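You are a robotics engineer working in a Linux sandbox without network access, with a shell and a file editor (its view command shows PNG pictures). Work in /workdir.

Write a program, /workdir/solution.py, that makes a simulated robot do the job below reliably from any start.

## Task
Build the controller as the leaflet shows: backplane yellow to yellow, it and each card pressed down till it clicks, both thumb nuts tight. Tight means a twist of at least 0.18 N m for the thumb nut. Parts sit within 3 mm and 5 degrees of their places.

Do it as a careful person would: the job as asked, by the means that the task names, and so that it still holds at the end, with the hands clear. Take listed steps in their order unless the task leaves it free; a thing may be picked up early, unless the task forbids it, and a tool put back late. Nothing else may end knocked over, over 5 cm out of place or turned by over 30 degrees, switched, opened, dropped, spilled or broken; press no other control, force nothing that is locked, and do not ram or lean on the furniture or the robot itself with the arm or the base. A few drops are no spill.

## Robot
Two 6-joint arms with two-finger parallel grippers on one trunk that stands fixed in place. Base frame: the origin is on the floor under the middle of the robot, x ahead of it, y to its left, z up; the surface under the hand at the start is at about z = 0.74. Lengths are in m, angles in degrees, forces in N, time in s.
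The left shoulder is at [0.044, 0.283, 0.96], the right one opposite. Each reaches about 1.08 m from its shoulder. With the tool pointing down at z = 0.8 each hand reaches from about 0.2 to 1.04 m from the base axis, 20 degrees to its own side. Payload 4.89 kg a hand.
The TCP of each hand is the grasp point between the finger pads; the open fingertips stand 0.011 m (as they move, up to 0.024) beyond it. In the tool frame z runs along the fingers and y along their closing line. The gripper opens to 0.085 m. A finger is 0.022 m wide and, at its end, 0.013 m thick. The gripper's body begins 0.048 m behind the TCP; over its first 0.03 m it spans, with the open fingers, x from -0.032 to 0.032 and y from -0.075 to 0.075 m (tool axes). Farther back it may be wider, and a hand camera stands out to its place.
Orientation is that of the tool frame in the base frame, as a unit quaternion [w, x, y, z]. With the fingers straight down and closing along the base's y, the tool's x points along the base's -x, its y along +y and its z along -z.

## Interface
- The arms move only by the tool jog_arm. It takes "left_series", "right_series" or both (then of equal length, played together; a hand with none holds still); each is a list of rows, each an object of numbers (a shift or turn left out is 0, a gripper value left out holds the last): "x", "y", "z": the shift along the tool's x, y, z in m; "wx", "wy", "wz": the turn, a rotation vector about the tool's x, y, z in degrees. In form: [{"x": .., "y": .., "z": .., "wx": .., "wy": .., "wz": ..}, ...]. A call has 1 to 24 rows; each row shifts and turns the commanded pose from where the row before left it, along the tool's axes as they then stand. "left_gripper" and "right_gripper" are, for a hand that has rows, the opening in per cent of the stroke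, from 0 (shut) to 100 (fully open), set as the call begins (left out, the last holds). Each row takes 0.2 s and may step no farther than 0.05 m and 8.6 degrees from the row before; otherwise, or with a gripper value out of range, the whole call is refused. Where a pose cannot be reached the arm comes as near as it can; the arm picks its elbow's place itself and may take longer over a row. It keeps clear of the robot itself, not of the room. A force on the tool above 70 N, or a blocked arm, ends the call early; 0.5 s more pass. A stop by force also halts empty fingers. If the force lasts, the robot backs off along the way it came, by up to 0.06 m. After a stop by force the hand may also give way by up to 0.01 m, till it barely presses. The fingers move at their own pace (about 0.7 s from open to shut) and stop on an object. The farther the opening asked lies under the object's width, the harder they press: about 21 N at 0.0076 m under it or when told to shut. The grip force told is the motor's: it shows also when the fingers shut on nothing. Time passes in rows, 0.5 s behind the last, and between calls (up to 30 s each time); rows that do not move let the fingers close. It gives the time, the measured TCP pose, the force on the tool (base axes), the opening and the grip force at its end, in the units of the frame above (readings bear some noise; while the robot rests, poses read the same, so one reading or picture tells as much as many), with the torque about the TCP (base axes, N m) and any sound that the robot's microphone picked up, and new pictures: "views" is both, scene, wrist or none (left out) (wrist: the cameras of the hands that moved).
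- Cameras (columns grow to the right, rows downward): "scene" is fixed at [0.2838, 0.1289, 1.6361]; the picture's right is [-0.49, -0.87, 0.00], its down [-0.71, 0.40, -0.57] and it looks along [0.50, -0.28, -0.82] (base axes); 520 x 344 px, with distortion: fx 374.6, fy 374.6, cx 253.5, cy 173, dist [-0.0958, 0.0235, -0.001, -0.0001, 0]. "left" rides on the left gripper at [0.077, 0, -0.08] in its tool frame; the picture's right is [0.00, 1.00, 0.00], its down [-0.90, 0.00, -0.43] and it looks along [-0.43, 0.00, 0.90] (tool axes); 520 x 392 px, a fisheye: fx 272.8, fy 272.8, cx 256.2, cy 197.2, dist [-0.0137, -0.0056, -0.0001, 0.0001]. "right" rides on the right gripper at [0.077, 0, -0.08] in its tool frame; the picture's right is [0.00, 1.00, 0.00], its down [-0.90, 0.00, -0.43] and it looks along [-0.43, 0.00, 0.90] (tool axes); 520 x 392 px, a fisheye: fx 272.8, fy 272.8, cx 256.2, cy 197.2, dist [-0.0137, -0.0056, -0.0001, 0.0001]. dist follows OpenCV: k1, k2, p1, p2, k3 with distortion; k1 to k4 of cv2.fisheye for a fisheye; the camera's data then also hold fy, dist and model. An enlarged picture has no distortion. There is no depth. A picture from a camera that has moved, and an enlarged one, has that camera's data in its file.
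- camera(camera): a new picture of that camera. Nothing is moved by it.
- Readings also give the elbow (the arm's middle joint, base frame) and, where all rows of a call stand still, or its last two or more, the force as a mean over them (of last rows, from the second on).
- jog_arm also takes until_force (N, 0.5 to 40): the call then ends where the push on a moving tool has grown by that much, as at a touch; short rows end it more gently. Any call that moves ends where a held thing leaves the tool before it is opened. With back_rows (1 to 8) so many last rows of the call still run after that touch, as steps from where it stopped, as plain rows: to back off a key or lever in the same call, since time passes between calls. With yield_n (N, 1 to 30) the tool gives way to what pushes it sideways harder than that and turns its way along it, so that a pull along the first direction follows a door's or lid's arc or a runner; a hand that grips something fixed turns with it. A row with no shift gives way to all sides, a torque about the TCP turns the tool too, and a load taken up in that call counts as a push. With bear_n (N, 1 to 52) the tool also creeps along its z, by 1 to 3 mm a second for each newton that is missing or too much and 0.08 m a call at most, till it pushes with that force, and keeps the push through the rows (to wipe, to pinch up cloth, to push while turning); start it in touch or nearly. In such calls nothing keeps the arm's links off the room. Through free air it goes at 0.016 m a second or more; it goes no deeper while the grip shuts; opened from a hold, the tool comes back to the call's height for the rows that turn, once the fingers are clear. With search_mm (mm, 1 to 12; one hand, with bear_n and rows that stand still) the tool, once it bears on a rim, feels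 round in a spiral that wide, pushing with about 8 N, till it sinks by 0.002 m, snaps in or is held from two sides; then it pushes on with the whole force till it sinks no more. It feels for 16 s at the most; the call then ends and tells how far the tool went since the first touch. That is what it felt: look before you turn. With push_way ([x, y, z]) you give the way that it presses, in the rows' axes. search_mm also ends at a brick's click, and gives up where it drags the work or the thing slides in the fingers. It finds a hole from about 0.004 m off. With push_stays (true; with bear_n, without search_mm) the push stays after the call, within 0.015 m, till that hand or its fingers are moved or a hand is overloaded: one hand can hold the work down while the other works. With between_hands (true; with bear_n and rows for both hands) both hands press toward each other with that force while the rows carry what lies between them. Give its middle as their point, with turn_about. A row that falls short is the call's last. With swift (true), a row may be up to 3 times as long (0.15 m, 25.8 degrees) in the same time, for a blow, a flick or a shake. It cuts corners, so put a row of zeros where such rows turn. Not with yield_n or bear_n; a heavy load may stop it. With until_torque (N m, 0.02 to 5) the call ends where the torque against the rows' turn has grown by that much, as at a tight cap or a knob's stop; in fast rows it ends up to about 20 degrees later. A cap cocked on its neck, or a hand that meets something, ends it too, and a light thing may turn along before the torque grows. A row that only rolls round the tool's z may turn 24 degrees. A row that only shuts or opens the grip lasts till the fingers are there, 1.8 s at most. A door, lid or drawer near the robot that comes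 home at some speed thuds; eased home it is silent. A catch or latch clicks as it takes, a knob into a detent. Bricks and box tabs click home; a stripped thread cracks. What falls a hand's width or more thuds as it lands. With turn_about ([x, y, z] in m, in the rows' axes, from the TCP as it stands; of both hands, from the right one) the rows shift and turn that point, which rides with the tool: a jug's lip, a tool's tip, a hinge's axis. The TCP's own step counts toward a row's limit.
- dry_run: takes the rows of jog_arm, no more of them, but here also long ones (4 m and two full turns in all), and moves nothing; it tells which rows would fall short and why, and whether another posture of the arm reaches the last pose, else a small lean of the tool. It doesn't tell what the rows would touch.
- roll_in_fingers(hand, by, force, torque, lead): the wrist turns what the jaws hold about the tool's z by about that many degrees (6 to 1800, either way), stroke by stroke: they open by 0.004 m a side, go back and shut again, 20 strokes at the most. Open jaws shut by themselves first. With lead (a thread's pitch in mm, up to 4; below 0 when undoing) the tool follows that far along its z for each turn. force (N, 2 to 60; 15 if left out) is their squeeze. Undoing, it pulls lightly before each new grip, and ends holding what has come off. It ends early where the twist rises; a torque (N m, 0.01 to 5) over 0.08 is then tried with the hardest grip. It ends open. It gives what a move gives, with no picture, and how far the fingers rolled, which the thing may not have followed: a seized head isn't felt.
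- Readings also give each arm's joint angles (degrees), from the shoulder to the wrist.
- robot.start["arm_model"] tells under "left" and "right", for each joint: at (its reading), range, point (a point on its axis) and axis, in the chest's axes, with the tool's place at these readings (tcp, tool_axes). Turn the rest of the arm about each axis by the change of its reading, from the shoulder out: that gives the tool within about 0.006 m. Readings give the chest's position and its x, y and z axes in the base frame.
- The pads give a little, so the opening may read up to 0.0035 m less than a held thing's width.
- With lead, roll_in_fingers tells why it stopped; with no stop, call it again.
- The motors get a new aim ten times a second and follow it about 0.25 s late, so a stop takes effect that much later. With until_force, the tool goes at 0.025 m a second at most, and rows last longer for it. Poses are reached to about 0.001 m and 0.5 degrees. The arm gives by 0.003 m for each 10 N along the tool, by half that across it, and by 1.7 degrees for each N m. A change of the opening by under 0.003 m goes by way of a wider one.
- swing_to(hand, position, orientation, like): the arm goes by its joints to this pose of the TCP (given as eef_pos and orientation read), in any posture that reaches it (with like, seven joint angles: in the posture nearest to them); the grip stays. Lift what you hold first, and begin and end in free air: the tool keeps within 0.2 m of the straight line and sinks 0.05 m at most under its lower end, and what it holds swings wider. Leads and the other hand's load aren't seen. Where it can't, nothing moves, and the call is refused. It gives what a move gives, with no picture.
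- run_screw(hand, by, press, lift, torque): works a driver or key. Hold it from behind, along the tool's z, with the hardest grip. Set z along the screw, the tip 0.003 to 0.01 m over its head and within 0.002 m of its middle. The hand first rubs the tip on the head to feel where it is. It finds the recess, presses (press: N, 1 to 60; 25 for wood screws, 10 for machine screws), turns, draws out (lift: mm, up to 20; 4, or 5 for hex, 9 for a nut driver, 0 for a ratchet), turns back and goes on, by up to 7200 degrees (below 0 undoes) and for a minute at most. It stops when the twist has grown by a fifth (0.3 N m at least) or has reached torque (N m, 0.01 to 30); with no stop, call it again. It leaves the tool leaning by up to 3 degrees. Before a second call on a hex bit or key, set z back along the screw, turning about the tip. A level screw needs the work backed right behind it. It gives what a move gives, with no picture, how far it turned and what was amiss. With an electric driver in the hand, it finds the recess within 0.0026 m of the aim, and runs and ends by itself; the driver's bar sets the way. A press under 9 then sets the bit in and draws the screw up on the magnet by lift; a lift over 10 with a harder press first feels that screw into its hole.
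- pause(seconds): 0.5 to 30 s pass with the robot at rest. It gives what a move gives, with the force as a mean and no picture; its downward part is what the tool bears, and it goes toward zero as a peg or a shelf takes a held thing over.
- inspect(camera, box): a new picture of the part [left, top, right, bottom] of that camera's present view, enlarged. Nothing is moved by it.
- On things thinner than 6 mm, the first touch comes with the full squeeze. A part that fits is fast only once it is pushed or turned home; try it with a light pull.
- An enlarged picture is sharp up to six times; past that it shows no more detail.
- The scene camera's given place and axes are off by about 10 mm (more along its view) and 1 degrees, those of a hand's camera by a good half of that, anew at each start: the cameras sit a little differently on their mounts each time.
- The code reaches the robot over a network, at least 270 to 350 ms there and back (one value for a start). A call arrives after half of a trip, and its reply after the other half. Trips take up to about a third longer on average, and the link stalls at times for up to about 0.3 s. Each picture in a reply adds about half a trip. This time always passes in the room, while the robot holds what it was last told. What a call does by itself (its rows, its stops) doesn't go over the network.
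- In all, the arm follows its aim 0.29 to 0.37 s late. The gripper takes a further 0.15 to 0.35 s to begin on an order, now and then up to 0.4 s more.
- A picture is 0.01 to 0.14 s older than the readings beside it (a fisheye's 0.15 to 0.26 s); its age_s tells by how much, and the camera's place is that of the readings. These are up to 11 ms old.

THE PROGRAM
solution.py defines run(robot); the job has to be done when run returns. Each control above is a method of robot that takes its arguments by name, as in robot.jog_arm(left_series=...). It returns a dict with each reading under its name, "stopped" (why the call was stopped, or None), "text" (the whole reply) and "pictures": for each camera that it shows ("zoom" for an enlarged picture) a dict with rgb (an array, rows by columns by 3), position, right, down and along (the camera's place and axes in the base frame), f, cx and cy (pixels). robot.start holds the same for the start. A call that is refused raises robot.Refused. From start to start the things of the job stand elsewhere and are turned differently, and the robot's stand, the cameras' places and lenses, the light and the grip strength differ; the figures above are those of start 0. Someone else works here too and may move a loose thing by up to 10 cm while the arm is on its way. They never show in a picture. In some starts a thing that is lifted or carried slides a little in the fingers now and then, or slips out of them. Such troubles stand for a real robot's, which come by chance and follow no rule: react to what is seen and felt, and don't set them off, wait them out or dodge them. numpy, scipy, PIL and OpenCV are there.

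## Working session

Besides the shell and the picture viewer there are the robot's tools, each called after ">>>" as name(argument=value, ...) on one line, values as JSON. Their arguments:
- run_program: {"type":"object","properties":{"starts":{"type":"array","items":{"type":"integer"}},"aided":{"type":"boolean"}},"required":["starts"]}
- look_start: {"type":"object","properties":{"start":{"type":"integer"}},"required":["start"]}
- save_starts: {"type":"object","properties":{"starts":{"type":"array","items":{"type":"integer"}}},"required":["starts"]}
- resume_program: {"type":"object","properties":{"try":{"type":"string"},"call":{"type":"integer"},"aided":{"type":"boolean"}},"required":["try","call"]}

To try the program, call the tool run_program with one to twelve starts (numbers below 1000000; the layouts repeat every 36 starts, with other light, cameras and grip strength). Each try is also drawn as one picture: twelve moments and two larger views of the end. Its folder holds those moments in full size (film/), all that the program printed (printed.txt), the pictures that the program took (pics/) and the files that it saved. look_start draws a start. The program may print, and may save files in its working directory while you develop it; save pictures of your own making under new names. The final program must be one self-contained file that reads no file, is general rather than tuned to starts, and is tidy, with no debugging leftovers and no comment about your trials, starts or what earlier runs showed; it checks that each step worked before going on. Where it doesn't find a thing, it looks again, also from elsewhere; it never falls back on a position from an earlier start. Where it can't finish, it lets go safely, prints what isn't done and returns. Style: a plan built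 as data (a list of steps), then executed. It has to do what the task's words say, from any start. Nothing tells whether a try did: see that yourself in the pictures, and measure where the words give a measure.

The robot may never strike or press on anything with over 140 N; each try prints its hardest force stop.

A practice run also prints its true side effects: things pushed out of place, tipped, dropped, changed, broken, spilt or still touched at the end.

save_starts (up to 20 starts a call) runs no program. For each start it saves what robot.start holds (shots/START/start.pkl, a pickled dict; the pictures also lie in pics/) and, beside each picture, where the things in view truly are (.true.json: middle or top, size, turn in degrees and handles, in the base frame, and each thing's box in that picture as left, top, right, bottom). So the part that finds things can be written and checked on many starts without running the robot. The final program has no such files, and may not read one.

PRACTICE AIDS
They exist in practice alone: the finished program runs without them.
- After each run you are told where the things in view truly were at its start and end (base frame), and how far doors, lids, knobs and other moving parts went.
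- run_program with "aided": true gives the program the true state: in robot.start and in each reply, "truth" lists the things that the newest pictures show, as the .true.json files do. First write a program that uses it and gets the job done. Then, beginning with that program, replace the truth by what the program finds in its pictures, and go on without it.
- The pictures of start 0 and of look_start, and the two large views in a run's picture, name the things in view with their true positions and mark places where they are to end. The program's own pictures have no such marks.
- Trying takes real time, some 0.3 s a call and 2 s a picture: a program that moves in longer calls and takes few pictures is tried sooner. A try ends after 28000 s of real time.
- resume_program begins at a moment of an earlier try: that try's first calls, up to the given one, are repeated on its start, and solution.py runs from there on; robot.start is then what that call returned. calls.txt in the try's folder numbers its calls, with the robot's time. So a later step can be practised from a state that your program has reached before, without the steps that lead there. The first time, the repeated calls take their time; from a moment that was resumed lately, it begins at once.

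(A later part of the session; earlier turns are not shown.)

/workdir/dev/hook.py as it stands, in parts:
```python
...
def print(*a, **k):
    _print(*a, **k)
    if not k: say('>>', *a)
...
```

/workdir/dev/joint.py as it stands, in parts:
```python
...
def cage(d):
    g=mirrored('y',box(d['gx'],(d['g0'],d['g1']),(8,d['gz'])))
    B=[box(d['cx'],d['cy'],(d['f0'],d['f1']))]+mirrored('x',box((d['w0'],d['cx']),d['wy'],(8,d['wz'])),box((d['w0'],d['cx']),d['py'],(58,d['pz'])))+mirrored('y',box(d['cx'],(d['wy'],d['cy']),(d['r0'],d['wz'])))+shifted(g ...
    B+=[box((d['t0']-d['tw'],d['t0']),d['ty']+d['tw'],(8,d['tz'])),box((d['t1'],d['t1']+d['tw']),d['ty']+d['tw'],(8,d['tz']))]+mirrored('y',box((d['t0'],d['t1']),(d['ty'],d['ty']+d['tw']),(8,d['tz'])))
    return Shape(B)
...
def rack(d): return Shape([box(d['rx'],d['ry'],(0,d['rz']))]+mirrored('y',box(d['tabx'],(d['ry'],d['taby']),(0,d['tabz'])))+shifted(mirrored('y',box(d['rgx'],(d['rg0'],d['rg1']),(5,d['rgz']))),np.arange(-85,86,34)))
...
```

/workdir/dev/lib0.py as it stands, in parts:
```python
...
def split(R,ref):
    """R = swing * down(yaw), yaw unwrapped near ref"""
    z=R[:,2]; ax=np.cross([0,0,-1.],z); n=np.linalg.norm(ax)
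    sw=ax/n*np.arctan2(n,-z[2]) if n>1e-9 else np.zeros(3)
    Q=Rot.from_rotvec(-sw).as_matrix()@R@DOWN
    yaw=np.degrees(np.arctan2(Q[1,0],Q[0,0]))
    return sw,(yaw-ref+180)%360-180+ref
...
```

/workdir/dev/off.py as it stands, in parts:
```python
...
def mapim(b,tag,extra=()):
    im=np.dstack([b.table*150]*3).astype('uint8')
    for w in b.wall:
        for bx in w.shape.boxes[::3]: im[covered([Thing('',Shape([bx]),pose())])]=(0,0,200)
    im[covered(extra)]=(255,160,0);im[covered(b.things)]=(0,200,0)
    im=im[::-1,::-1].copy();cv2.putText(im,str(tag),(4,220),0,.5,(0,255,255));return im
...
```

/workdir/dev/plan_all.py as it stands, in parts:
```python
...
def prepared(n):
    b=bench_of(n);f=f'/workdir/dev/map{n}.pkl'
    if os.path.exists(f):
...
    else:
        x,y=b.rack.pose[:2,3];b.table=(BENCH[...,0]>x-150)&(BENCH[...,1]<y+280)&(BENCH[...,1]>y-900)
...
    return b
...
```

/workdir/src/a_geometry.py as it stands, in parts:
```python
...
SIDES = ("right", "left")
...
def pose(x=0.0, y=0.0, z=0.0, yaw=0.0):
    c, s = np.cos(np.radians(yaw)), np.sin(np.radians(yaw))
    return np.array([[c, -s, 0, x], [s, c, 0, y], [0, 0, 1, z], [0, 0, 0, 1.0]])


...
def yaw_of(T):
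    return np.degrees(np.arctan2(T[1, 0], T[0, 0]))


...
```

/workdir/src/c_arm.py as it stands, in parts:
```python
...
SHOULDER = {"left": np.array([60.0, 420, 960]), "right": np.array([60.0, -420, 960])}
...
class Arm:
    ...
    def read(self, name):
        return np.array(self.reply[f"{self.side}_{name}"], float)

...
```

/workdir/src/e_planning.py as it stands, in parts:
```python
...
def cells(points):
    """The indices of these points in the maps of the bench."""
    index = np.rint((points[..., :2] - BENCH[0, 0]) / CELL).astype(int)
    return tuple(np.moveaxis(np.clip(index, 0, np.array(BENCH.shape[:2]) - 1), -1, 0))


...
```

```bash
        """How hard it is to take, or leave, a thing at each of the places with each of the grips."""
        places, columns = np.array(places), [np.zeros((len(places), 0))]
        for (side, hold), group in itertools.groupby(grips, lambda grip: (grip.side, grip.hold)):
            T = places[:, None] @ np.array([grip.grasp for grip in group])
            margin = np.repeat(self.caution * (places[:, 2, 3] < TABLE + 3), T.shape[1])
            columns.append(hardship(side, T.reshape(-1, 4, 4), hold, hold.release if leaving else hold.opening,
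                                    things, self.caution, margin).reshape(T.shape[:2]))
        return np.hstack(columns) + [grip.effort for grip in grips]

    def usable(self, holds, places, things, leaving=False):
        """The grips that serve at one of the places, each with its effort there."""
        grips = [grip for hold in holds for grip in hold.grips]
        efforts = self.efforts(grips, places, things, leaving).min(0)
        return [replace(grip, effort=effort) for grip, effort in zip(grips, efforts) if effort < np.inf]

    def takes(self, part, more=()):
        """The grips by which the part can be taken where it is, if there were more things in the way."""
        if isinstance(part.holder, Arm):
            return [replace(self.grip, grasp=inv(part.pose))]
        holds = part.step.holds + (part.step.spare_holds if part in self.bench.astray() else ())
        return [replace(grip, effort=grip.effort + 40 * sum(norm(offset(T, part.place @ grip.grasp)) < 14 for T in self.failed))
                for grip in self.usable(holds, [part.place], self.bench.others(part) + list(more))]

    def easiest(self, manner, thing, grips, goals, things, extra=0.0):
        """The easiest move with one of the grips to one of the goals, each of which may cost extra."""
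        extra = np.broadcast_to(extra, len(goals))
        goals, extra = np.array(goals)[extra < np.inf], extra[extra < np.inf]
        if not (grips and len(goals)):
            return None
        drop = thing.step.drop if manner in ("install", "park") else 0
        efforts = self.efforts(grips, raised(goals, drop), things, leaving=True) + extra[:, None]
        goal, grip = np.unravel_index(efforts.argmin(), efforts.shape)
        return Move(manner, thing, grips[grip], goals[goal]) if efforts.min() < np.inf else None

    def seating(self, part, holds, goals):
        """The grips that can put the part into one of these seats or slots."""
        return self.usable([hold for hold in holds if hold.seats], raised(np.array(goals), part.step.drop),
                           self.bench.others(part), leaving=True)

    def full_cage(self, part):
        return [Thing("cage", FULL_CAGE, self.bench.cage.pose)] if part.shape in (BAR, NUT) else []

    # ---- moves of a part

    def route(self, part, later=False):
        """The move that takes the part straight to its seat, now or later, when the cage is full."""
        grips = [grip for grip in self.takes(part, self.full_cage(part) if later else ()) if grip.hold.seats]
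        return self.easiest("install", part, grips, self.bench.seats(part), self.bench.others(part))

    def parking(self, part):
        """The move that stands the part in a slot from which it can go straight to its seat."""
        places, things = [place for _, place in self.bench.slots(part)], self.bench.others(part)
        if not places:
            return None
        onward = self.efforts(self.seating(part, part.step.holds, self.bench.seats(part)), places, things)
        crowded = clearance(part.shape.boxes, np.array(places), [thing for thing in things if thing.step]) < 5
        extra = onward.min(1, initial=np.inf) + 0.03 * lengths((places - part.place)[:, :3, 3])
        return self.easiest("park", part, [grip for grip in self.takes(part) if grip.hold.seats], places, things,
                            np.where(crowded, np.inf, extra))

    def free_places(self, part, things):
        """The poses in which the part can lie on the free table, the handiest first."""
        room, middles = inland(self.bench.table & (heights(things) == 0)), BENCH[::6, ::6].reshape(-1, 2)
        reach = np.min([lengths(middles - shoulder[:2]) for shoulder in SHOULDER.values()], 0)
        effort = lengths(middles - part.place[:2, 3]) + 4 * np.maximum(0, reach - 820)
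        efforts, places = [], []
        for lying, yaw in itertools.product(part.step.attitudes, ALL_ROUND[::6 if part.shape is NUT else 1]):
            T = grounded(part.shape, pose(yaw=yaw) @ lying @ pose(*-part.shape.middle))
            free = room[cells(middles[:, None] + apply(T, footprint(part.shape))[:, :2])].min(1)
            fine = (free > 24) & (reach < 900)
            efforts.append((effort + 12 * np.maximum(0, 55 - free))[fine])
            places.append(placed(np.pad(middles[fine], ((0, 0), (0, 1)))) @ T)
        return np.concatenate(places)[np.argsort(np.concatenate(efforts))]

    def staging(self, part, track=()):
        """The move that lays the part on a free spot from which it can go on, off the track that the cage is to take."""
        bench, things = self.bench, self.bench.others(part) + list(track)
        grips = easiest_few(self.takes(part), 24)
        with self.supposing(bench.cage, track[0].pose if track else bench.cage.pose):
            goals = [*bench.seats(part), *(place for _, place in bench.slots(part))]
            onward = easiest_few(self.seating(part, part.step.holds + part.step.spare_holds, goals), 80)
            later = things + self.full_cage(part)
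        places = self.free_places(part, things) if grips and onward else ()
        for first in range(0, min(len(places), 4000), 250):
            some = places[first:first + 250]
            extra = self.efforts(onward, some, later).min(1) + 0.03 * np.arange(len(some))
            move = self.easiest("lay", part, grips, some, things, extra)
            if move:
                return move
        return None

    def spreading(self, part):
        """The move that sets a fallen part down in the open, as near as may be to the way in which it should lie."""
        things, shape = self.bench.others(part), part.shape
        ups = np.r_[LINES, -LINES]
        wrong = np.degrees(np.arccos(np.max([ups @ lying[2, :3] for lying in part.step.attitudes], 0).clip(-1, 1)))
        tilted = [grounded(shape, turn(*rotation_between(up, (0, 0, 1))) @ pose(*-shape.middle)) for up in ups]
        spots_free = [apply(place, shape.middle)[:2] for place in self.free_places(part, things)[:900:150]]
        goals = [pose(*spot, 0, yaw) @ T for spot in spots_free for yaw in range(0, 360, 45) for T in tilted]
        return self.easiest("lay", part, easiest_few(self.takes(part), 16), goals, things,
                            np.tile(3 * wrong, len(goals) // len(ups)))

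    def raking(self, part):
        """The move that pulls the bar across the table, with the open fingers behind it, to where it can be gripped."""
        things = self.bench.others(part)
        for way in (1, -1) if part.shape is BAR else ():
            hold = Hold([(0, -(20 + RAKE_GAP) * way, 1.5)], ALONG_X, 40, (STROKE,) * 3, 25)
            grips = easiest_few(self.usable([hold], [part.pose], things), 6)
            for pull, skew in itertools.product(range(20, 160, 12), (0, 0.25, -0.25, 0.5, -0.5)) if grips else ():
                track = np.array([part.pose @ pose(skew * far, way * far) for far in (pull / 2, pull, pull + RAKE_GAP)])
                if clearance(BAR.boxes, track[:2], things).min() < 6:
                    continue
                with self.supposing(part, track[1]):
                    move = self.takes(part) and self.easiest("rake", part, grips, track[2:], things)
                if move:
                    return move
        return None

    # ---- moves of the cage

    def reachable(self, part):
        """Whether the part can be got at and got into its seat with the cage where it is."""
        if part.holder:
            return self.route(part)
        return self.seating(part, part.step.holds, self.bench.seats(part)) and (self.takes(part) or self.raking(part))

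    def out_of_reach(self, likely=None):
        parts = sorted(self.bench.to_do(), key=lambda part: part is not likely)
        return next((part for part in parts if not (self.reachable(part) if part in self.bench.things else
                                                    self.seating(part, part.step.holds, self.bench.seats(part)))), None)

    def dragging(self):
        """The next move toward a place of the cage that serves: its drag, or that of a part out of its way."""
        bench, cage, loose = self.bench, self.bench.cage, self.bench.loose()
        fixed = [thing for thing in bench.others(cage, *loose) if thing.holder is not cage]
        solid, grips = block(cage), self.usable([BY_RAIL], [cage.pose], bench.others(cage))
        least = min(8.0, clearance(solid.shape.boxes, cage.pose, fixed) - 1)
        shifts, likely = sorted(itertools.product(range(-160, 161, 20), repeat=2), key=norm)[1:], None
        for overhang, shift in itertools.product((-10, 25), shifts) if grips else ():
            track = [replace(solid, pose=pose(*np.multiply(shift, share)) @ cage.pose) for share in (1, 0.7, 0.4, 0.1)]
            if (not bench.table[cells(apply(track[0].pose, footprint(CAGE, overhang)))].all()
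                    or clearance(solid.shape.boxes, np.array([on.pose for on in track]), fixed).min() < least):
                continue
            blocking = [part for part in loose if clearance(part.shape.boxes, part.pose, track)
                        < min(18, clearance(part.shape.boxes, part.pose, [solid]) - 1)]
            with self.supposing(cage, track[0].pose, without=blocking):
                likely = self.out_of_reach(likely)
            move = not likely and self.easiest("drag", cage, grips, [track[0].pose], fixed)
            move = move and (self.staging(blocking[0], track) if blocking else move)
            if move:
                return move
        return None

    # ---- what comes next

    def preparation(self):
        """The next move that has to be made before the cage is filled, if any. It leaves some reach to spare."""
        self.caution = 4
        moves = (self.staging(part) or self.raking(part) for part in self.bench.loose() if not self.route(part, later=True))
        move = self.out_of_reach() and self.dragging() or next(filter(None, moves), None)
        self.caution = 0
        return move

    def next_move(self):
        """A part that is still held or has fallen is seen to first; else the plan's next part is."""
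        bench, first = self.bench, self.bench.to_do()[0]
        for part in bench.parts:
            if isinstance(part.holder, Arm) or part in bench.astray():
                direct = part is first and not part.holder and self.route(part)
                return direct or self.parking(part) or self.staging(part) or self.spreading(part)
        return (first is bench.parts[0] and self.preparation() or self.route(first) or self.parking(first)
                or not first.holder and (self.staging(first) or self.raking(first)) or self.dragging())


def easiest_few(grips, count):
    limit = sorted(grip.effort for grip in grips)[:count][-1:]
    return [grip for grip in grips if grip.effort <= limit[0]]
E
cat > src/h_job.py <<'E'


# ---------------------------------------------------------------- the job

PARK = {"right": pose(520, -480, 1050) @ DOWN, "left": pose(520, 480, 1050) @ DOWN}
LOOKOUTS = ({"right": ((760, -260), (760, -520)), "left": ((760, 260), (760, 0))},
            {"left": ((680, -120), (840, 130)), "right": ((840, -130), (840, -400), (660, -620))})
LEANS = ((0, 0), (0, -22), (25, -8), (0, 22), (-25, -8))
MISSES = ((0, 0), (0, 0), (1.5, 0), (-1.5, 0), (0, 2.5), (0, -2.5), (0, 5), (0, -5))
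STIFFNESS = 2.3


class Job:
    """Carries out the plan."""

    def __init__(self, robot):
        self.robot, self.bench = robot, Bench()
        self.planner = Planner(self.bench)
        self.sounds = collections.Counter()
        self.arms = {side: Arm(robot, side, self.sounds) for side in SIDES}
        self.arm = self.arms["left"]
        self.lenses = {side: View(arm, robot.start["pictures"][side]) for side, arm in self.arms.items()}
        self.fast, self.open_latches = [], 0

    @property
    def load(self):
        return next((thing for thing in self.bench.things if thing.holder is self.arm), None)

    @property
    def latched(self):
        """How many latches hold, by what has been heard."""
        return self.sounds["snap"] - self.sounds["pop"]

    # ---- moving

    def travel(self, target, opening=None):
        """Goes up, and over all things to above the target."""
        arm, way = self.arm, self.bench.course(self.arm, target)
        if self.load and way[0][2, 3] > arm.T[2, 3] + 1:
            arm.move(raised(arm.T, min(way[0][2, 3] - arm.T[2, 3], self.planner.grip.hold.rise)), step=10)
        if norm(offset(arm.T, way[0])) > 1:
            arm.move(way[0], step=20)
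        arm.move(*way[1:], rest=2, opening=opening)

    def creep(self, target, force=6.0, step=5.0, slack=0.5):
        """Goes slowly to a pose near things. It may touch one within the slack."""
        for _ in range(3):
            if not self.arm.feel(target, force, step, rest=2) or norm(offset(self.arm.T, target)) < slack:
                return
            if norm(self.arm.force) > force / 2:
                break
        raise Trouble("something is in the way")

    def use(self, side):
        """Parks the other arm."""
        if self.arm.side != side:
            self.travel(PARK[self.arm.side])
        self.arm = self.arms[side]

    # ---- looking

    def wide_views(self, points, height):
        views = []
        for x, y in points:
            self.travel(pose(x, y, height) @ DOWN)
            views.append(View(self.arm, self.arm.listen(self.robot.camera(camera=self.arm.side))["pictures"][self.arm.side]))
        return views

    def enlarged(self, middle, size):
        left, top = np.clip(np.subtract(middle, size / 2), 0, (520 - size, 392 - size)).astype(int).tolist()
        reply = self.robot.inspect(camera=self.arm.side, box=[left, top, left + size, top + size])
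        return View(self.arm, self.arm.listen(reply)["pictures"]["zoom"])

    def close_up(self, thing, margin):
        """An enlarged view of the thing and of that much around it."""
        frame = inv(self.arm.T @ self.arm.mount) @ thing.place
        points = apply(frame, corners(thing.shape.bounds + np.outer([-margin, margin], [1, 1, 0])))
        pixels = np.clip(self.lenses[self.arm.side].project(points), (70, 10), (450, 370))
        size = max(np.ptp(pixels, axis=0).max(), 26000 / norm(points.mean(0)))
        return self.enlarged((pixels.min(0) + pixels.max(0)) / 2, int(min(size, 360)))

    def look_around(self, spot, distance, span):
        """Views of that span around the spot from several sides."""
        views = []
        for lean in LEANS:
            T = turn(*lean) @ DOWN
            T[:3, 3] = spot - distance * (T @ turn(y=-15))[:3, 2] - T[:3, :3] @ MOUNT[:3, 3]
            self.travel(T, STROKE)
            point, lens = apply(inv(self.arm.T @ self.arm.mount), spot), self.lenses[self.arm.side]
            views.append(self.enlarged(lens.project(point), int(np.clip(span * lens.f / norm(point), 80, 360))))
        return views

    def calibrate(self):
        for shift in (0, 130, 260):
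            self.travel(pose(x=shift) @ PARK[self.arm.side], STROKE)
            if calibrate(self.enlarged((256, 197), 340)) > 0.7:
                return
        raise Stuck(f"the {self.arm.side} camera does not show its fingers")

    def overview(self):
        """Wide views of the whole table, and more of them each time."""
        views = []
        for lookouts in LOOKOUTS:
            for side, points in lookouts.items():
                self.use(side)
                views += self.wide_views(points, 1050)
                self.arm.table_colour = table_colour([view for view in views if view.arm is self.arm])
            yield views

    def survey(self):
        """Calibrates both cameras and finds all things."""
        self.calibrate()
        self.use("right")
        self.calibrate()
        for views in self.overview():
            self.bench.survey(views)
            if not self.bench.sought:
                return
        raise Stuck("can't find the " + ", ".join(thing.name for thing in self.bench.sought))

    def locate(self, thing, span, view=None, doubt=ON_TABLE):
        """Corrects the place of a thing that stands on the table, and looks around if it isn't there."""
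        things, before, view = self.bench.things, thing.pose, view or self.close_up(thing, span + 10)
        match(view, thing, things, (span, span, 0, 0, 0, 0 if thing.shape is NUT else span / 3), doubt)
        there = recognised([view], thing, things) if thing.step else support([view], thing, things) > 0.5
        thing.pose = on_table(thing.pose) if there else before
        if not there:
            self.look_for(thing)
            raise Trouble(f"the {thing.name} lay elsewhere")

    def look_for(self, thing):
        """Searches for the thing from above and around its last place."""
        views = []
        for shifts in (((-60, -70), (-60, 70)), ((30, 0), (-150, 0)), ((0, -220), (0, 220))):
            views += self.wide_views(thing.place[:2, 3] + shifts, 1030)
            if self.bench.find(views, thing):
                return
        if not thing.step:
            raise Stuck(f"can't find the {thing.name}")
        self.bench.lose(thing)

    def recover(self, part):
        """Finds a part that has fallen: near the place where it was last, else where something lies on the table."""
        bench = self.bench
        strays = (spot for views in self.overview() for spot in bench.strays(views))
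        for x, y, _ in itertools.chain([apply(part.pose, part.shape.middle)], strays):
            self.use(min(SIDES, key=lambda side: norm(SHOULDER[side][:2] - (x, y)) - 100 * (side == self.arm.side)))
            spot = np.array([x, y, TABLE + 50])
            views = self.look_around(spot, 290, 220 if part.shape is NUT else 320)
            fit(views, {bench.cage: np.multiply(ON_TABLE, 0.2)}, bench.things)
            for part.pose in bench.guesses(views, part, spot):
                span = norm(np.ptp(part.shape.bounds, axis=0)) + 30
                if bench.confirm(self.look_around(apply(part.pose, part.shape.middle), 200, span), part):
                    return
        raise Stuck(f"can't find the {part.name}")

    # ---- taking

    def reach_for(self, move):
        """Brings the open fingers around the thing."""
        bench, thing, grip = self.bench, move.thing, move.grip
        astray = thing in bench.astray()

        def hover():
            return backed(thing.place @ grip.grasp, HOVER)

        self.use(grip.side)
        self.travel(hover(), grip.hold.opening)
        if not astray:
            self.locate(thing.holder or thing, 12)
            if self.planner.efforts([grip], [thing.place], bench.others(thing)) == np.inf:
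                raise Trouble(f"the {thing.name} needs another grip")
            self.travel(hover())
        try:
            self.creep(hover())
            if astray:
                fit([self.close_up(thing, 10)], {thing: (2, 2, 2, 1, 1, 1)}, bench.things, (8, 6, 4, 3, 2, 2))
            elif thing.holder:
                match(self.close_up(thing, 10), thing, bench.things, (3, 3, 0, 0, 0, 0), (1.5, 1.5, 0.7, 0.3, 0.5, 0.5))
        except Trouble:
            self.give_up(move)
        if not (astray or thing.holder):
            self.locate(thing, 4)
        try:
            self.creep(hover())
            self.creep(thing.place @ grip.grasp, 4, 2.5, slack=4 if astray else 1.5)
        except Trouble:
            self.give_up(move)

    def give_up(self, move):
        """Draws back from a grip that has failed. The part has to be looked for anew."""
        self.planner.failed.append(move.thing.place @ move.grip.grasp)
        self.arm.grip(move.grip.hold.opening)
        self.arm.move(backed(self.arm.T, HOVER), step=8)
        if move.thing.step:
            self.bench.lose(move.thing)
        raise Trouble(f"the fingers missed the {move.thing.name}")

    def grasp(self, move):
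        self.reach_for(move)
        arm, thing, grip = self.arm, move.thing, move.grip
        arm.grip(0)
        if not max(-4, -grip.hold.width / 2) < arm.width - grip.hold.width < 2.5:
            self.give_up(move)
        held = inv(arm.T) @ thing.place
        thing.pose, thing.holder = pose(y=(inv(grip.grasp) - held)[1, 3]) @ held, arm
        arm.pinch, self.planner.grip = arm.width, grip

    # ---- putting

    def let_go(self, holder=None):
        """Opens the fingers and draws them back."""
        thing, arm = self.load, self.arm
        arm.grip(self.planner.grip.hold.release)
        thing.hand_to(holder)
        arm.move(backed(arm.T, HOVER), step=8)

    def lay_down(self, goal):
        part, arm = self.load, self.arm
        self.travel(goal @ inv(part.pose))
        self.creep(raised(goal @ inv(part.pose), 10), slack=4)
        arm.feel(raised(arm.T, -16), 3, 1.5)
        self.let_go()
        if tilt_of(goal) < 1 and not part.step.drop:
            part.pose = on_table(part.pose)
        else:
            self.bench.lose(part)

    def ease(self, latched, limit):
        """Presses down by small steps and gives way sideways. Tells whether nothing snapped or held it up."""
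        arm = self.arm
        for _ in range(6):
            if self.latched > latched or arm.force[2] > limit:
                return False
            aside = arm.force[:2] * 0.2 * (1 - 1 / max(1, norm(arm.force[:2])))
            arm.move(pose(*aside, -0.7) @ arm.T, rest=3)
        return self.latched <= latched and arm.force[2] < limit

    def slide_down(self, floor, entry, drop=0):
        """Lowers the hand till it is drop over the floor, a latch snaps or it is held up. Gives its height then."""
        arm, latched = self.arm, self.latched
        for height, step in ((entry - 6, 1.5), (10, 4), (-6, 1.2)):
            level = floor + (max(height, drop) if drop else height)
            while arm.T[2, 3] > level + 0.1 and self.latched <= latched:
                if arm.feel(raised(arm.T, level - arm.T[2, 3]), 3, step) and not self.ease(latched, 5 if drop else 8):
                    return arm.T[2, 3] + max(0, arm.force[2]) / STIFFNESS - floor
        return arm.T[2, 3] - floor

    def insert(self, holder, seat, entry):
        """Slides the held part down into a seat, which is given in the holder's frame."""
        part, arm = self.load, self.arm

        def target(miss=(0, 0)):
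            return holder.pose @ pose(*miss) @ seat @ inv(part.pose)

        self.travel(target())
        if arm.T[2, 3] > target()[2, 3] + entry + 25:
            self.locate(holder, 12)
            self.travel(target())
        for miss in MISSES:
            self.creep(raised(target(), entry + 8), slack=6)
            view = self.close_up(part, 35)
            self.locate(holder, 5, view, (2, 2, 0.05, 0.05, 0.05, 0.4))
            match(view, part, self.bench.things, (5, 0, 7, 0, 6, 0), (2, 0.3, 2, 0.25, 1.5, 0.25))
            arm.move(raised(target(miss), entry + 8), step=5, angle=2)
            height = self.slide_down(target()[2, 3], entry, part.step.drop)
            if -5 < height < (entry - 10 if part.step.drop else 4):
                return
            arm.move(raised(arm.T, entry + 8 - height), step=4)
        raise Trouble(f"the {part.name} doesn't go in")

    def screw(self):
        """Runs the held nut down and tightens it. Tells whether it came tight, and on the bar."""
        arm, top = self.arm, self.arm.T[2, 3]
        arm.pinch = 0.0
        arm.jog([{"x": 0.0}] * 3, bear_n=5)
        for _ in range(5):
            stop = arm.take(self.robot.roll_in_fingers(hand=arm.side, by=1800, lead=1.0, torque=0.3))["stopped"]
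            if "torque asked for" in (stop or ""):
                break
        arm.resync()
        return "torque asked for" in (stop or "") and top - arm.T[2, 3] > 3

    def install(self, goal):
        """Takes the held part to its seat. One that slides in guides is let go in them, to be pressed down after."""
        part, step, cage = self.load, self.load.step, self.bench.cage
        seat = inv(cage.pose) @ goal
        self.insert(cage, seat, step.entry)
        tight = step.finish != "screw" or self.screw()
        self.let_go(cage)
        part.pose = seat
        if not tight:
            self.bench.lose(part)
            raise Trouble(f"the {part.name} did not come tight")
        if not step.drop:
            self.fast.append(part)

    def park(self, goal):
        """Stands the held part in a slot."""
        part = self.load
        holder = min(self.bench.slots(part), key=lambda slot: norm(slot[1] - goal))[0]
        slot = inv(holder.pose) @ goal
        self.insert(holder, slot, 15 + part.step.drop)
        self.let_go(holder)
        part.pose = slot

    def press(self, part):
        """Presses a part in the cage down with the shut fingers."""
        hold = Hold([part.step.top], ALONG_X + ALONG_Y, 35, (0, 0, 0), 25)
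        grip = min(self.planner.usable([hold], [part.place], self.bench.others(part)), default=None,
                   key=lambda grip: grip.effort + 0.1 * norm(offset(self.arms[grip.side].T, part.place @ grip.grasp)))
        if grip:
            target = part.place @ grip.grasp
            self.use(grip.side)
            self.travel(target, 0)
            self.arm.feel(raised(target, 8), 4, 5)
            height = self.slide_down(target[2, 3], 0)
            self.arm.move(raised(self.arm.T, HOVER), step=8)
            if abs(height) > 4 and part not in self.fast:
                self.bench.lose(part)
                raise Trouble(f"the {part.name} is not in its seat")

    def secure(self):
        """Presses down what has just been put in, and then the parts before it as long as a latch is open."""
        seated = [part for part in self.bench.parts if part.holder is self.bench.cage]
        latching = [part for part in seated if part.step.finish == "click"]
        for part in seated[::-1]:
            if part not in self.fast:
                self.press(part)
                self.fast.append(part)
        for part in latching[::-1]:
            if self.latched + self.open_latches < len(latching):
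                self.press(part)
        self.open_latches = max(0, len(latching) - self.latched)

    def drag(self, goal):
        cage = self.load
        self.arm.feel(pose(*(goal - cage.place)[:2, 3]) @ self.arm.T, 20, 5)
        self.let_go()
        cage.pose = on_table(cage.pose)
        self.locate(cage, 12)

    def rake(self, move):
        self.reach_for(move)
        pull = (move.goal @ move.grip.grasp - self.arm.T)[:2, 3]
        self.arm.feel(pose(*pull) @ self.arm.T, 8, 5)
        move.thing.pose = pose(*pull * (1 - RAKE_GAP / norm(pull))) @ move.thing.pose
        self.arm.move(raised(self.arm.T, HOVER), step=8)

    # ---- the whole

    def carry_out(self, move):
        if move.manner == "rake":
            return self.rake(move)
        if not self.load:
            self.grasp(move)
        {"install": self.install, "park": self.park, "lay": self.lay_down, "drag": self.drag}[move.manner](move.goal)

    def advance(self):
        """Does the next thing. Tells whether there was one to do."""
        bench = self.bench
        for part in bench.parts:
            if part not in bench.things:
                self.recover(part)
        if not (self.load or bench.astray()):
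            self.secure()
        if not bench.to_do():
            return False
        move = self.planner.next_move()
        if not move:
            raise Stuck("the next part is out of reach")
        self.carry_out(move)
        return True

    def build(self):
        self.survey()
        troubles = 0
        for _ in range(5 * len(PLAN)):
            try:
                if not self.advance():
                    return
            except Trouble as trouble:
                print(f"Trouble: {trouble}.")
                troubles += 1
                if self.load is self.bench.cage:
                    self.let_go()
                elif self.load and self.arm.dropped:
                    self.bench.lose(self.load)
                    self.arm.pinch = 0.0
                if troubles > 15:
                    break
        raise Stuck("too much went wrong")

    def withdraw(self):
        """Sets down whatever is still held, and takes the hand clear."""
        if self.load:
            with contextlib.suppress(Trouble):
                move = self.planner.staging(self.load) or self.planner.spreading(self.load)
                self.lay_down(move.goal) if move else self.arm.feel(raised(self.arm.T, -300), 3, 5)
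        with contextlib.suppress(Trouble):
            if self.load:
                self.let_go()
            self.travel(PARK[self.arm.side])
E
cat > src/z_run.py <<'E'


def run(robot):
    job = Job(robot)
    try:
        job.build()
    except (Stuck, Trouble) as reason:
        print(f"Stopped: {reason}.")
    job.withdraw()
    left = [part.name for part in job.bench.parts if part not in job.fast]
    left += [f"{job.open_latches} latch(es) not heard to click"] * bool(job.open_latches)
    print("Not done: " + ", ".join(left) if left else "The controller is built.")
E
cat >> src/d_fitting2.py <<'E'


def turned(shape, T, **angles):
    """The pose turned about the shape's middle."""
    return T @ pose(*shape.middle) @ turn(**angles) @ pose(*-shape.middle)


def lookalikes(shape, T):
    """Poses near this one, or turned over, in which the shape would look much the same."""
    return ([T, turned(shape, T, x=180), T @ pose(yaw=180)] + [T @ pose(*shift) for shift in np.r_[np.eye(3), -np.eye(3)] * 5])


def distinct(found, shape):
    """The scored poses without those that have the shape's middle where an earlier one has it."""
    middles = np.array([apply(T, shape.middle) for _, T in found])
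    return [entry for k, entry in enumerate(found) if (lengths(middles[:k] - middles[k]) > 12).all()]


def likelihood(views, thing, things):
    """How well the thing's edges and colour agree with the views. It is less where little of the thing is in sight."""
    in_sight = sum(trace.count for trace in traces_of(views, [thing], things, 1)) / len(views) / len(thing.shape.pieces)
    return (support(views, thing, things) + 0.3 * ramp(colour_match(views, thing, things), 0.1, 0.5)) * ramp(in_sight, 0, 0.12)


def faces_front(views, card, things):
    """Whether the card's label and chips, which are rich in contrast, are on the face that its pose says."""
    votes = 0
    for view, way in itertools.product(views, (1, -1)):
        frame = view.frame_of(card)
        eye = inv(frame)[:3, 3] - card.shape.middle
        for depth, heights in ((5.8, np.arange(73, 85)), (0.9, np.arange(20, 56, 3))):
            points = [(way * depth, y, z) for y in range(-18, 19) for z in heights]
            pixels, seen = view.shows(apply(frame, points), things)
            if seen.mean() > 0.4 and way * eye[0] > 0.2 * norm(eye):
                light = sample(view.rgb, pixels[seen][:, None]).sum(2)
                votes += eye[0] / norm(eye) * np.clip(light.std() / light.mean() - 0.13, -0.1, 0.1)
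    return votes >= 0
E
python3 - <<'E'
import sys;sys.path.insert(0,'/workdir/tools')
from ed import *
sub('src/a_geometry.py',('''    """A step did not go as it should."""
''','''    """A step did not go as it should."""


class Stuck(Exception):
    """The job cannot go on."""
'''),('def wrap(angle):','''def rotation_between(a, b):
    """The rotation vector that turns one direction into another."""
    axis = np.cross(a, b)
    return axis / norm(axis) * np.degrees(np.arctan2(norm(axis), np.dot(a, b))) if norm(axis) > 1e-9 else np.array(
        [180.0 * (np.dot(a, b) < 0), 0, 0])


def wrap(angle):'''))
sub('src/f_plan.py',("    ends, faces, rim = (2 * end + 0.5, 2 * end + 18, 2 * end + 9), (2 * half + 0.5, 26, 17), (2 * thin + 0.3, 20, 14)\n",
"    ends, faces, rim = (2 * size + np.array([0.4, 17, room]) for size, room in ((end, 9), (half, 5), (thin, 12)))\n"))
sub('src/c_arm.py',('''    axis = np.cross([0, 0, -1.0], T[:3, 2])
    lean = axis / max(norm(axis), 1e-12) * np.degrees(np.arctan2(norm(axis), -T[2, 2]))
''','''    lean = rotation_between((0, 0, -1), T[:3, 2])
'''),("def between(side, A, B, step=45.0, angle=8.0):","def between(side, A, B, step):"),("1.04 * norm(b - a) / angle","norm(b - a) / 7.5"))
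between_('src/c_arm.py',"    def move(self","    def grip(self",'''    def move(self, *targets, step=48.0, angle=8.4, rest=1, opening=None, **options):
        poses = [self.T]
        for target in targets:
            start, way = poses[-1], offset(poses[-1], target)
            count = int(np.ceil(max(norm(way[:3]) / step, norm(way[3:]) / angle, 1e-6)))
            poses += [nudged(start, way * k / count) for k in range(1, count + 1)]
        return self.follow(poses[1:] + [poses[-1]] * rest, opening, **options)

    def feel(self, target, force, step, rest=0):
        """Moves slowly toward the target. Tells whether it met something on the way."""
        return not self.move(target, step=step, angle=2.0, rest=rest, until_force=force)

''')
E
cat > dev/plan_all.py <<'E'
exec(open('/workdir/dev/off.py').read())
import os
def prepared(n):
    b=bench_of(n);f=f'/workdir/dev/map{n}.pkl'
    if os.path.exists(f):
        m=pickle.load(open(f,'rb'));b.table=m['table'];b.wall=[Thing('wall',Shape([x for x in w if x[0,0]<1167],spacing=400),pose(z=TABLE)) for w in m['wall']]
    else:
        x,y=b.rack.pose[:2,3];b.table=(BENCH[...,0]>x-150)&(BENCH[...,1]<y+280)&(BENCH[...,1]>y-900)
        b.wall=[Thing('wall',Shape([box((x+290+k,x+600),(-400,150),(0,t)) for k,t in ((-4,50),(25,130),(70,270))],spacing=400),pose(z=TABLE))];b.table&=heights(b.wall)==0
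    return b
def desc(m):
    T=m.thing.place@m.grip.grasp;lean=round(180-tilt_of(T))
    return f"{m.grip.side[0]}{lean or ''}"
def simulate(n,b=None):
    b=b or prepared(n);p=Planner(b);t0=time.time();out=[];was=[];im=None
    for k in range(30):
        if not b.to_do(): break
        m=p.next_move()
        if not m: out.append('NONE '+b.to_do()[0].name);break
        t=m.thing
        if m.manner=='install':
            if im is None: im=mapim(b,n,was)
            out.append(desc(m));t.pose,t.holder=m.goal,None;t.hand_to(b.cage)
            if t.step.top:
                if not p.usable([Hold([t.step.top], ALONG_X + ALONG_Y, 35, (0, 0, 0), 25)],[t.place],b.others(t)): out[-1]+='!'
            continue
        was.append(block(t));d=(m.goal-t.place)[:2,3]
        out.append(f"[{m.manner} {t.name.split()[-1]} {desc(m)} {d.round()}]")
        t.pose,t.holder=m.goal.copy(),None
        if m.manner=='rake': t.pose[:2,3]-=8*d/norm(d)
        if m.manner=='park': b.straighten(t)
    print(n,' '.join(out),f'{time.time()-t0:.0f}s',flush=True);cv2.imwrite(f'/tmp/p{n:02}.png',mapim(b,n,was) if im is None else im)
if __name__=='__main__':
    for n in eval(sys.argv[1]): simulate(n)
E
python3 - <<'E'
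import sys;sys.path.insert(0,'/workdir/tools')
from ed import *
sub('dev/off.py',("class FakeArm:","class FakeArm(Arm):\n    width=85"),("    place=property(lambda s:s.T)\n",""),("def layout(n):","def covered(things): return heights(things)>0\ndef layout(n):"),("Shape(w,spacing=400)","Shape([x for x in w if x[0,0]<1167],spacing=400)"))
E
export OMP_NUM_THREADS=1; (timeout 550 python3 dev/plan_all.py "range(0,36,2)" > /tmp/a.txt 2>&1 &  timeout 550 python3 dev/plan_all.py "range(1,36,2)" > /tmp/b.txt 2>&1; wait); cat /tmp/a.txt /tmp/b.txt
```

```text
0 [lay nut l25 [-334. -431.]] [lay nut l5 [-49. 210.]] r r r20 r r l l r r r r l 8s
2 [lay nut l10 [-140.  -30.]] r15 NONE red card 15s
4 [lay nut r15 [-130.  -58.]] [lay nut r25 [ -97. -159.]] r r r10 r r r r r r r r r 8s
6 r r r r r r r r r r r r 2s
8 [lay bar r [ 148. -360.]] [drag cage r [-100.  -40.]] [lay nut l [ -99. -341.]] r r r20 r r r10 r5 r r r r r 16s
1 [lay nut l5 [-71. 147.]] [lay nut l20 [-331.   -2.]] r l l r r5 l15 r15 r r r25 l r 10s
3 [drag cage r [-20.   0.]] [lay nut l5 [-219.    8.]] [lay nut l [-209. -170.]] r r5 r10 r r r5 r r r r r r 10s
5 [lay nut l [-297.   30.]] r l l r r l r5 r r r r r 5s
7 [drag cage r [-60.   0.]] r l l5 r r l20 r15 r r l15 r r 5s
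9 [rake bar r10 [-27.  -7.]] [lay bar r [ -71. -383.]] [lay nut l [-86. -28.]] r r5 r10 r r r5 r5 r5 r10 r r r 9s
11 [lay nut l [-197.   31.]] r r l r r r r r r r r r 4s
13 r l l r r5 l15 r15 r r r30 l r 2s
15 [drag cage l [-20.   0.]] [lay bar r5 [ -76. -375.]] [lay nut r15 [-281.  -93.]] r l l l r5 l10 r15 r r r r r 7s
17 [lay bar r [ -91. -500.]] [lay nut l5 [-241. -227.]] r r l10 r r r10 r5 r r r r r 6s
19 r l5 l l10 l5 l10 l15 r5 r10 NONE retaining bar 23s
21 [drag cage r [-20.   0.]] [lay bar r [ 17. -14.]] [lay nut l20 [-94. 207.]] [lay nut r15 [-234. -378.]] r r r10 r r r5 r r r r l r 14s
23 [drag cage l [-20.   0.]] [lay bar r [ -52. -446.]] r l l l l l l5 r r r l [lay nut l40 [-296. -343.]] r 10s
25 [rake bar r15 [-27.  -6.]] [lay nut l5 [ -26. -262.]] r r l5 r l l l r r r r l 7s
27 r r r r r r r r r r l r 3s
29 [lay nut l [-209.  140.]] r r l r r r r r r r l r 6s
31 [lay backplane r [37.  0.]] [rake bar r10 [-28.  -4.]] r r r10 r r r5 r r r r r r 7s
33 [lay bar r [ -78. -458.]] [lay nut l35 [-135.  333.]] r l l5 r r5 r20 r15 r r r l r 9s
35 [drag cage r [-40. -80.]] [rake bar r20 [-53.  23.]] [lay nut l [-103. -319.]] r r r20 r r r10 r5 r r r r r 53s
```

```bash
cd /workdir; export OMP_NUM_THREADS=1; (for n in 12 14 16 20 22 24; do timeout 80 python3 dev/plan_all.py "[$n]" || echo $n timeout; done > /tmp/a.txt 2>&1 &  for n in 26 28 32 34 18 30; do timeout 80 python3 dev/plan_all.py "[$n]" || echo $n timeout; done > /tmp/b.txt 2>&1; wait); cat /tmp/a.txt /tmp/b.txt; python3 - <<'E'
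exec(open('/workdir/dev/plan_all.py').read().split("if __name__")[0])
ims=[]
for n in (2,10,18,30,20,34,19,13):
    b=prepared(n);im=mapim(b,n)
    for s in SIDES:
        c=cells(SHOULDER[s][None])
        cv2.circle(im,(int(439-(SHOULDER[s][1]+840)/3),int(229-(SHOULDER[s][0]-480)/3)),int(910/3),(255,255,0),1)
    ims.append(im);print(n,b.cage.pose[:2,3],round(yaw_of(b.cage.pose)),'rack',b.rack.pose[:2,3])
cv2.imwrite('/workdir/v/a.png',np.vstack([np.hstack(ims[k:k+2]) for k in range(0,8,2)]))
E
```

```text
12 [drag cage r [-20.   0.]] [rake bar r15 [-28.  -3.]] [lay nut r30 [-160. -571.]] r r10 r20 r r r15 r10 r5 r10 r r r 11s
14 timeout
16 [lay nut l5 [-64. 186.]] r r l r r r r r r r l r 6s
20 timeout
22 r r l r r r r r r r l r 3s
24 [lay nut r10 [-119.   42.]] r r r10 r r r r r r r r r 6s
26 [lay nut l10 [-232.   61.]] [lay nut l25 [-272. -173.]] r r r r r r r r r r r r 7s
28 r l l r r l l5 r r r r r 4s
32 [drag cage r [-60.   0.]] [lay backplane r [  9. -76.]] [rake bar r15 [-28.  -3.]] [lay nut l [-183.   86.]] r r r r r r r r r r r r 38s
34 timeout
18 [lay nut l [-145. -287.]] r r15 l15 r5 l10 l5 l r r l5 r NONE thumb nut 64s
30 timeout
2 [ 923. -123.] 163 rack [840. 199.]
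10 [ 842. -106.] -90 rack [840. 149.]
18 [ 769. -129.] 87 rack [790. 199.]
30 [ 888. -207.] -99 rack [840.  49.]
20 [ 841. -151.] -90 rack [840.  99.]
34 [ 868. -298.] -96 rack [840.  -1.]
19 [836. -55.] -93 rack [840. 199.]
13 [ 789. -138.] -76 rack [790. 149.]
```

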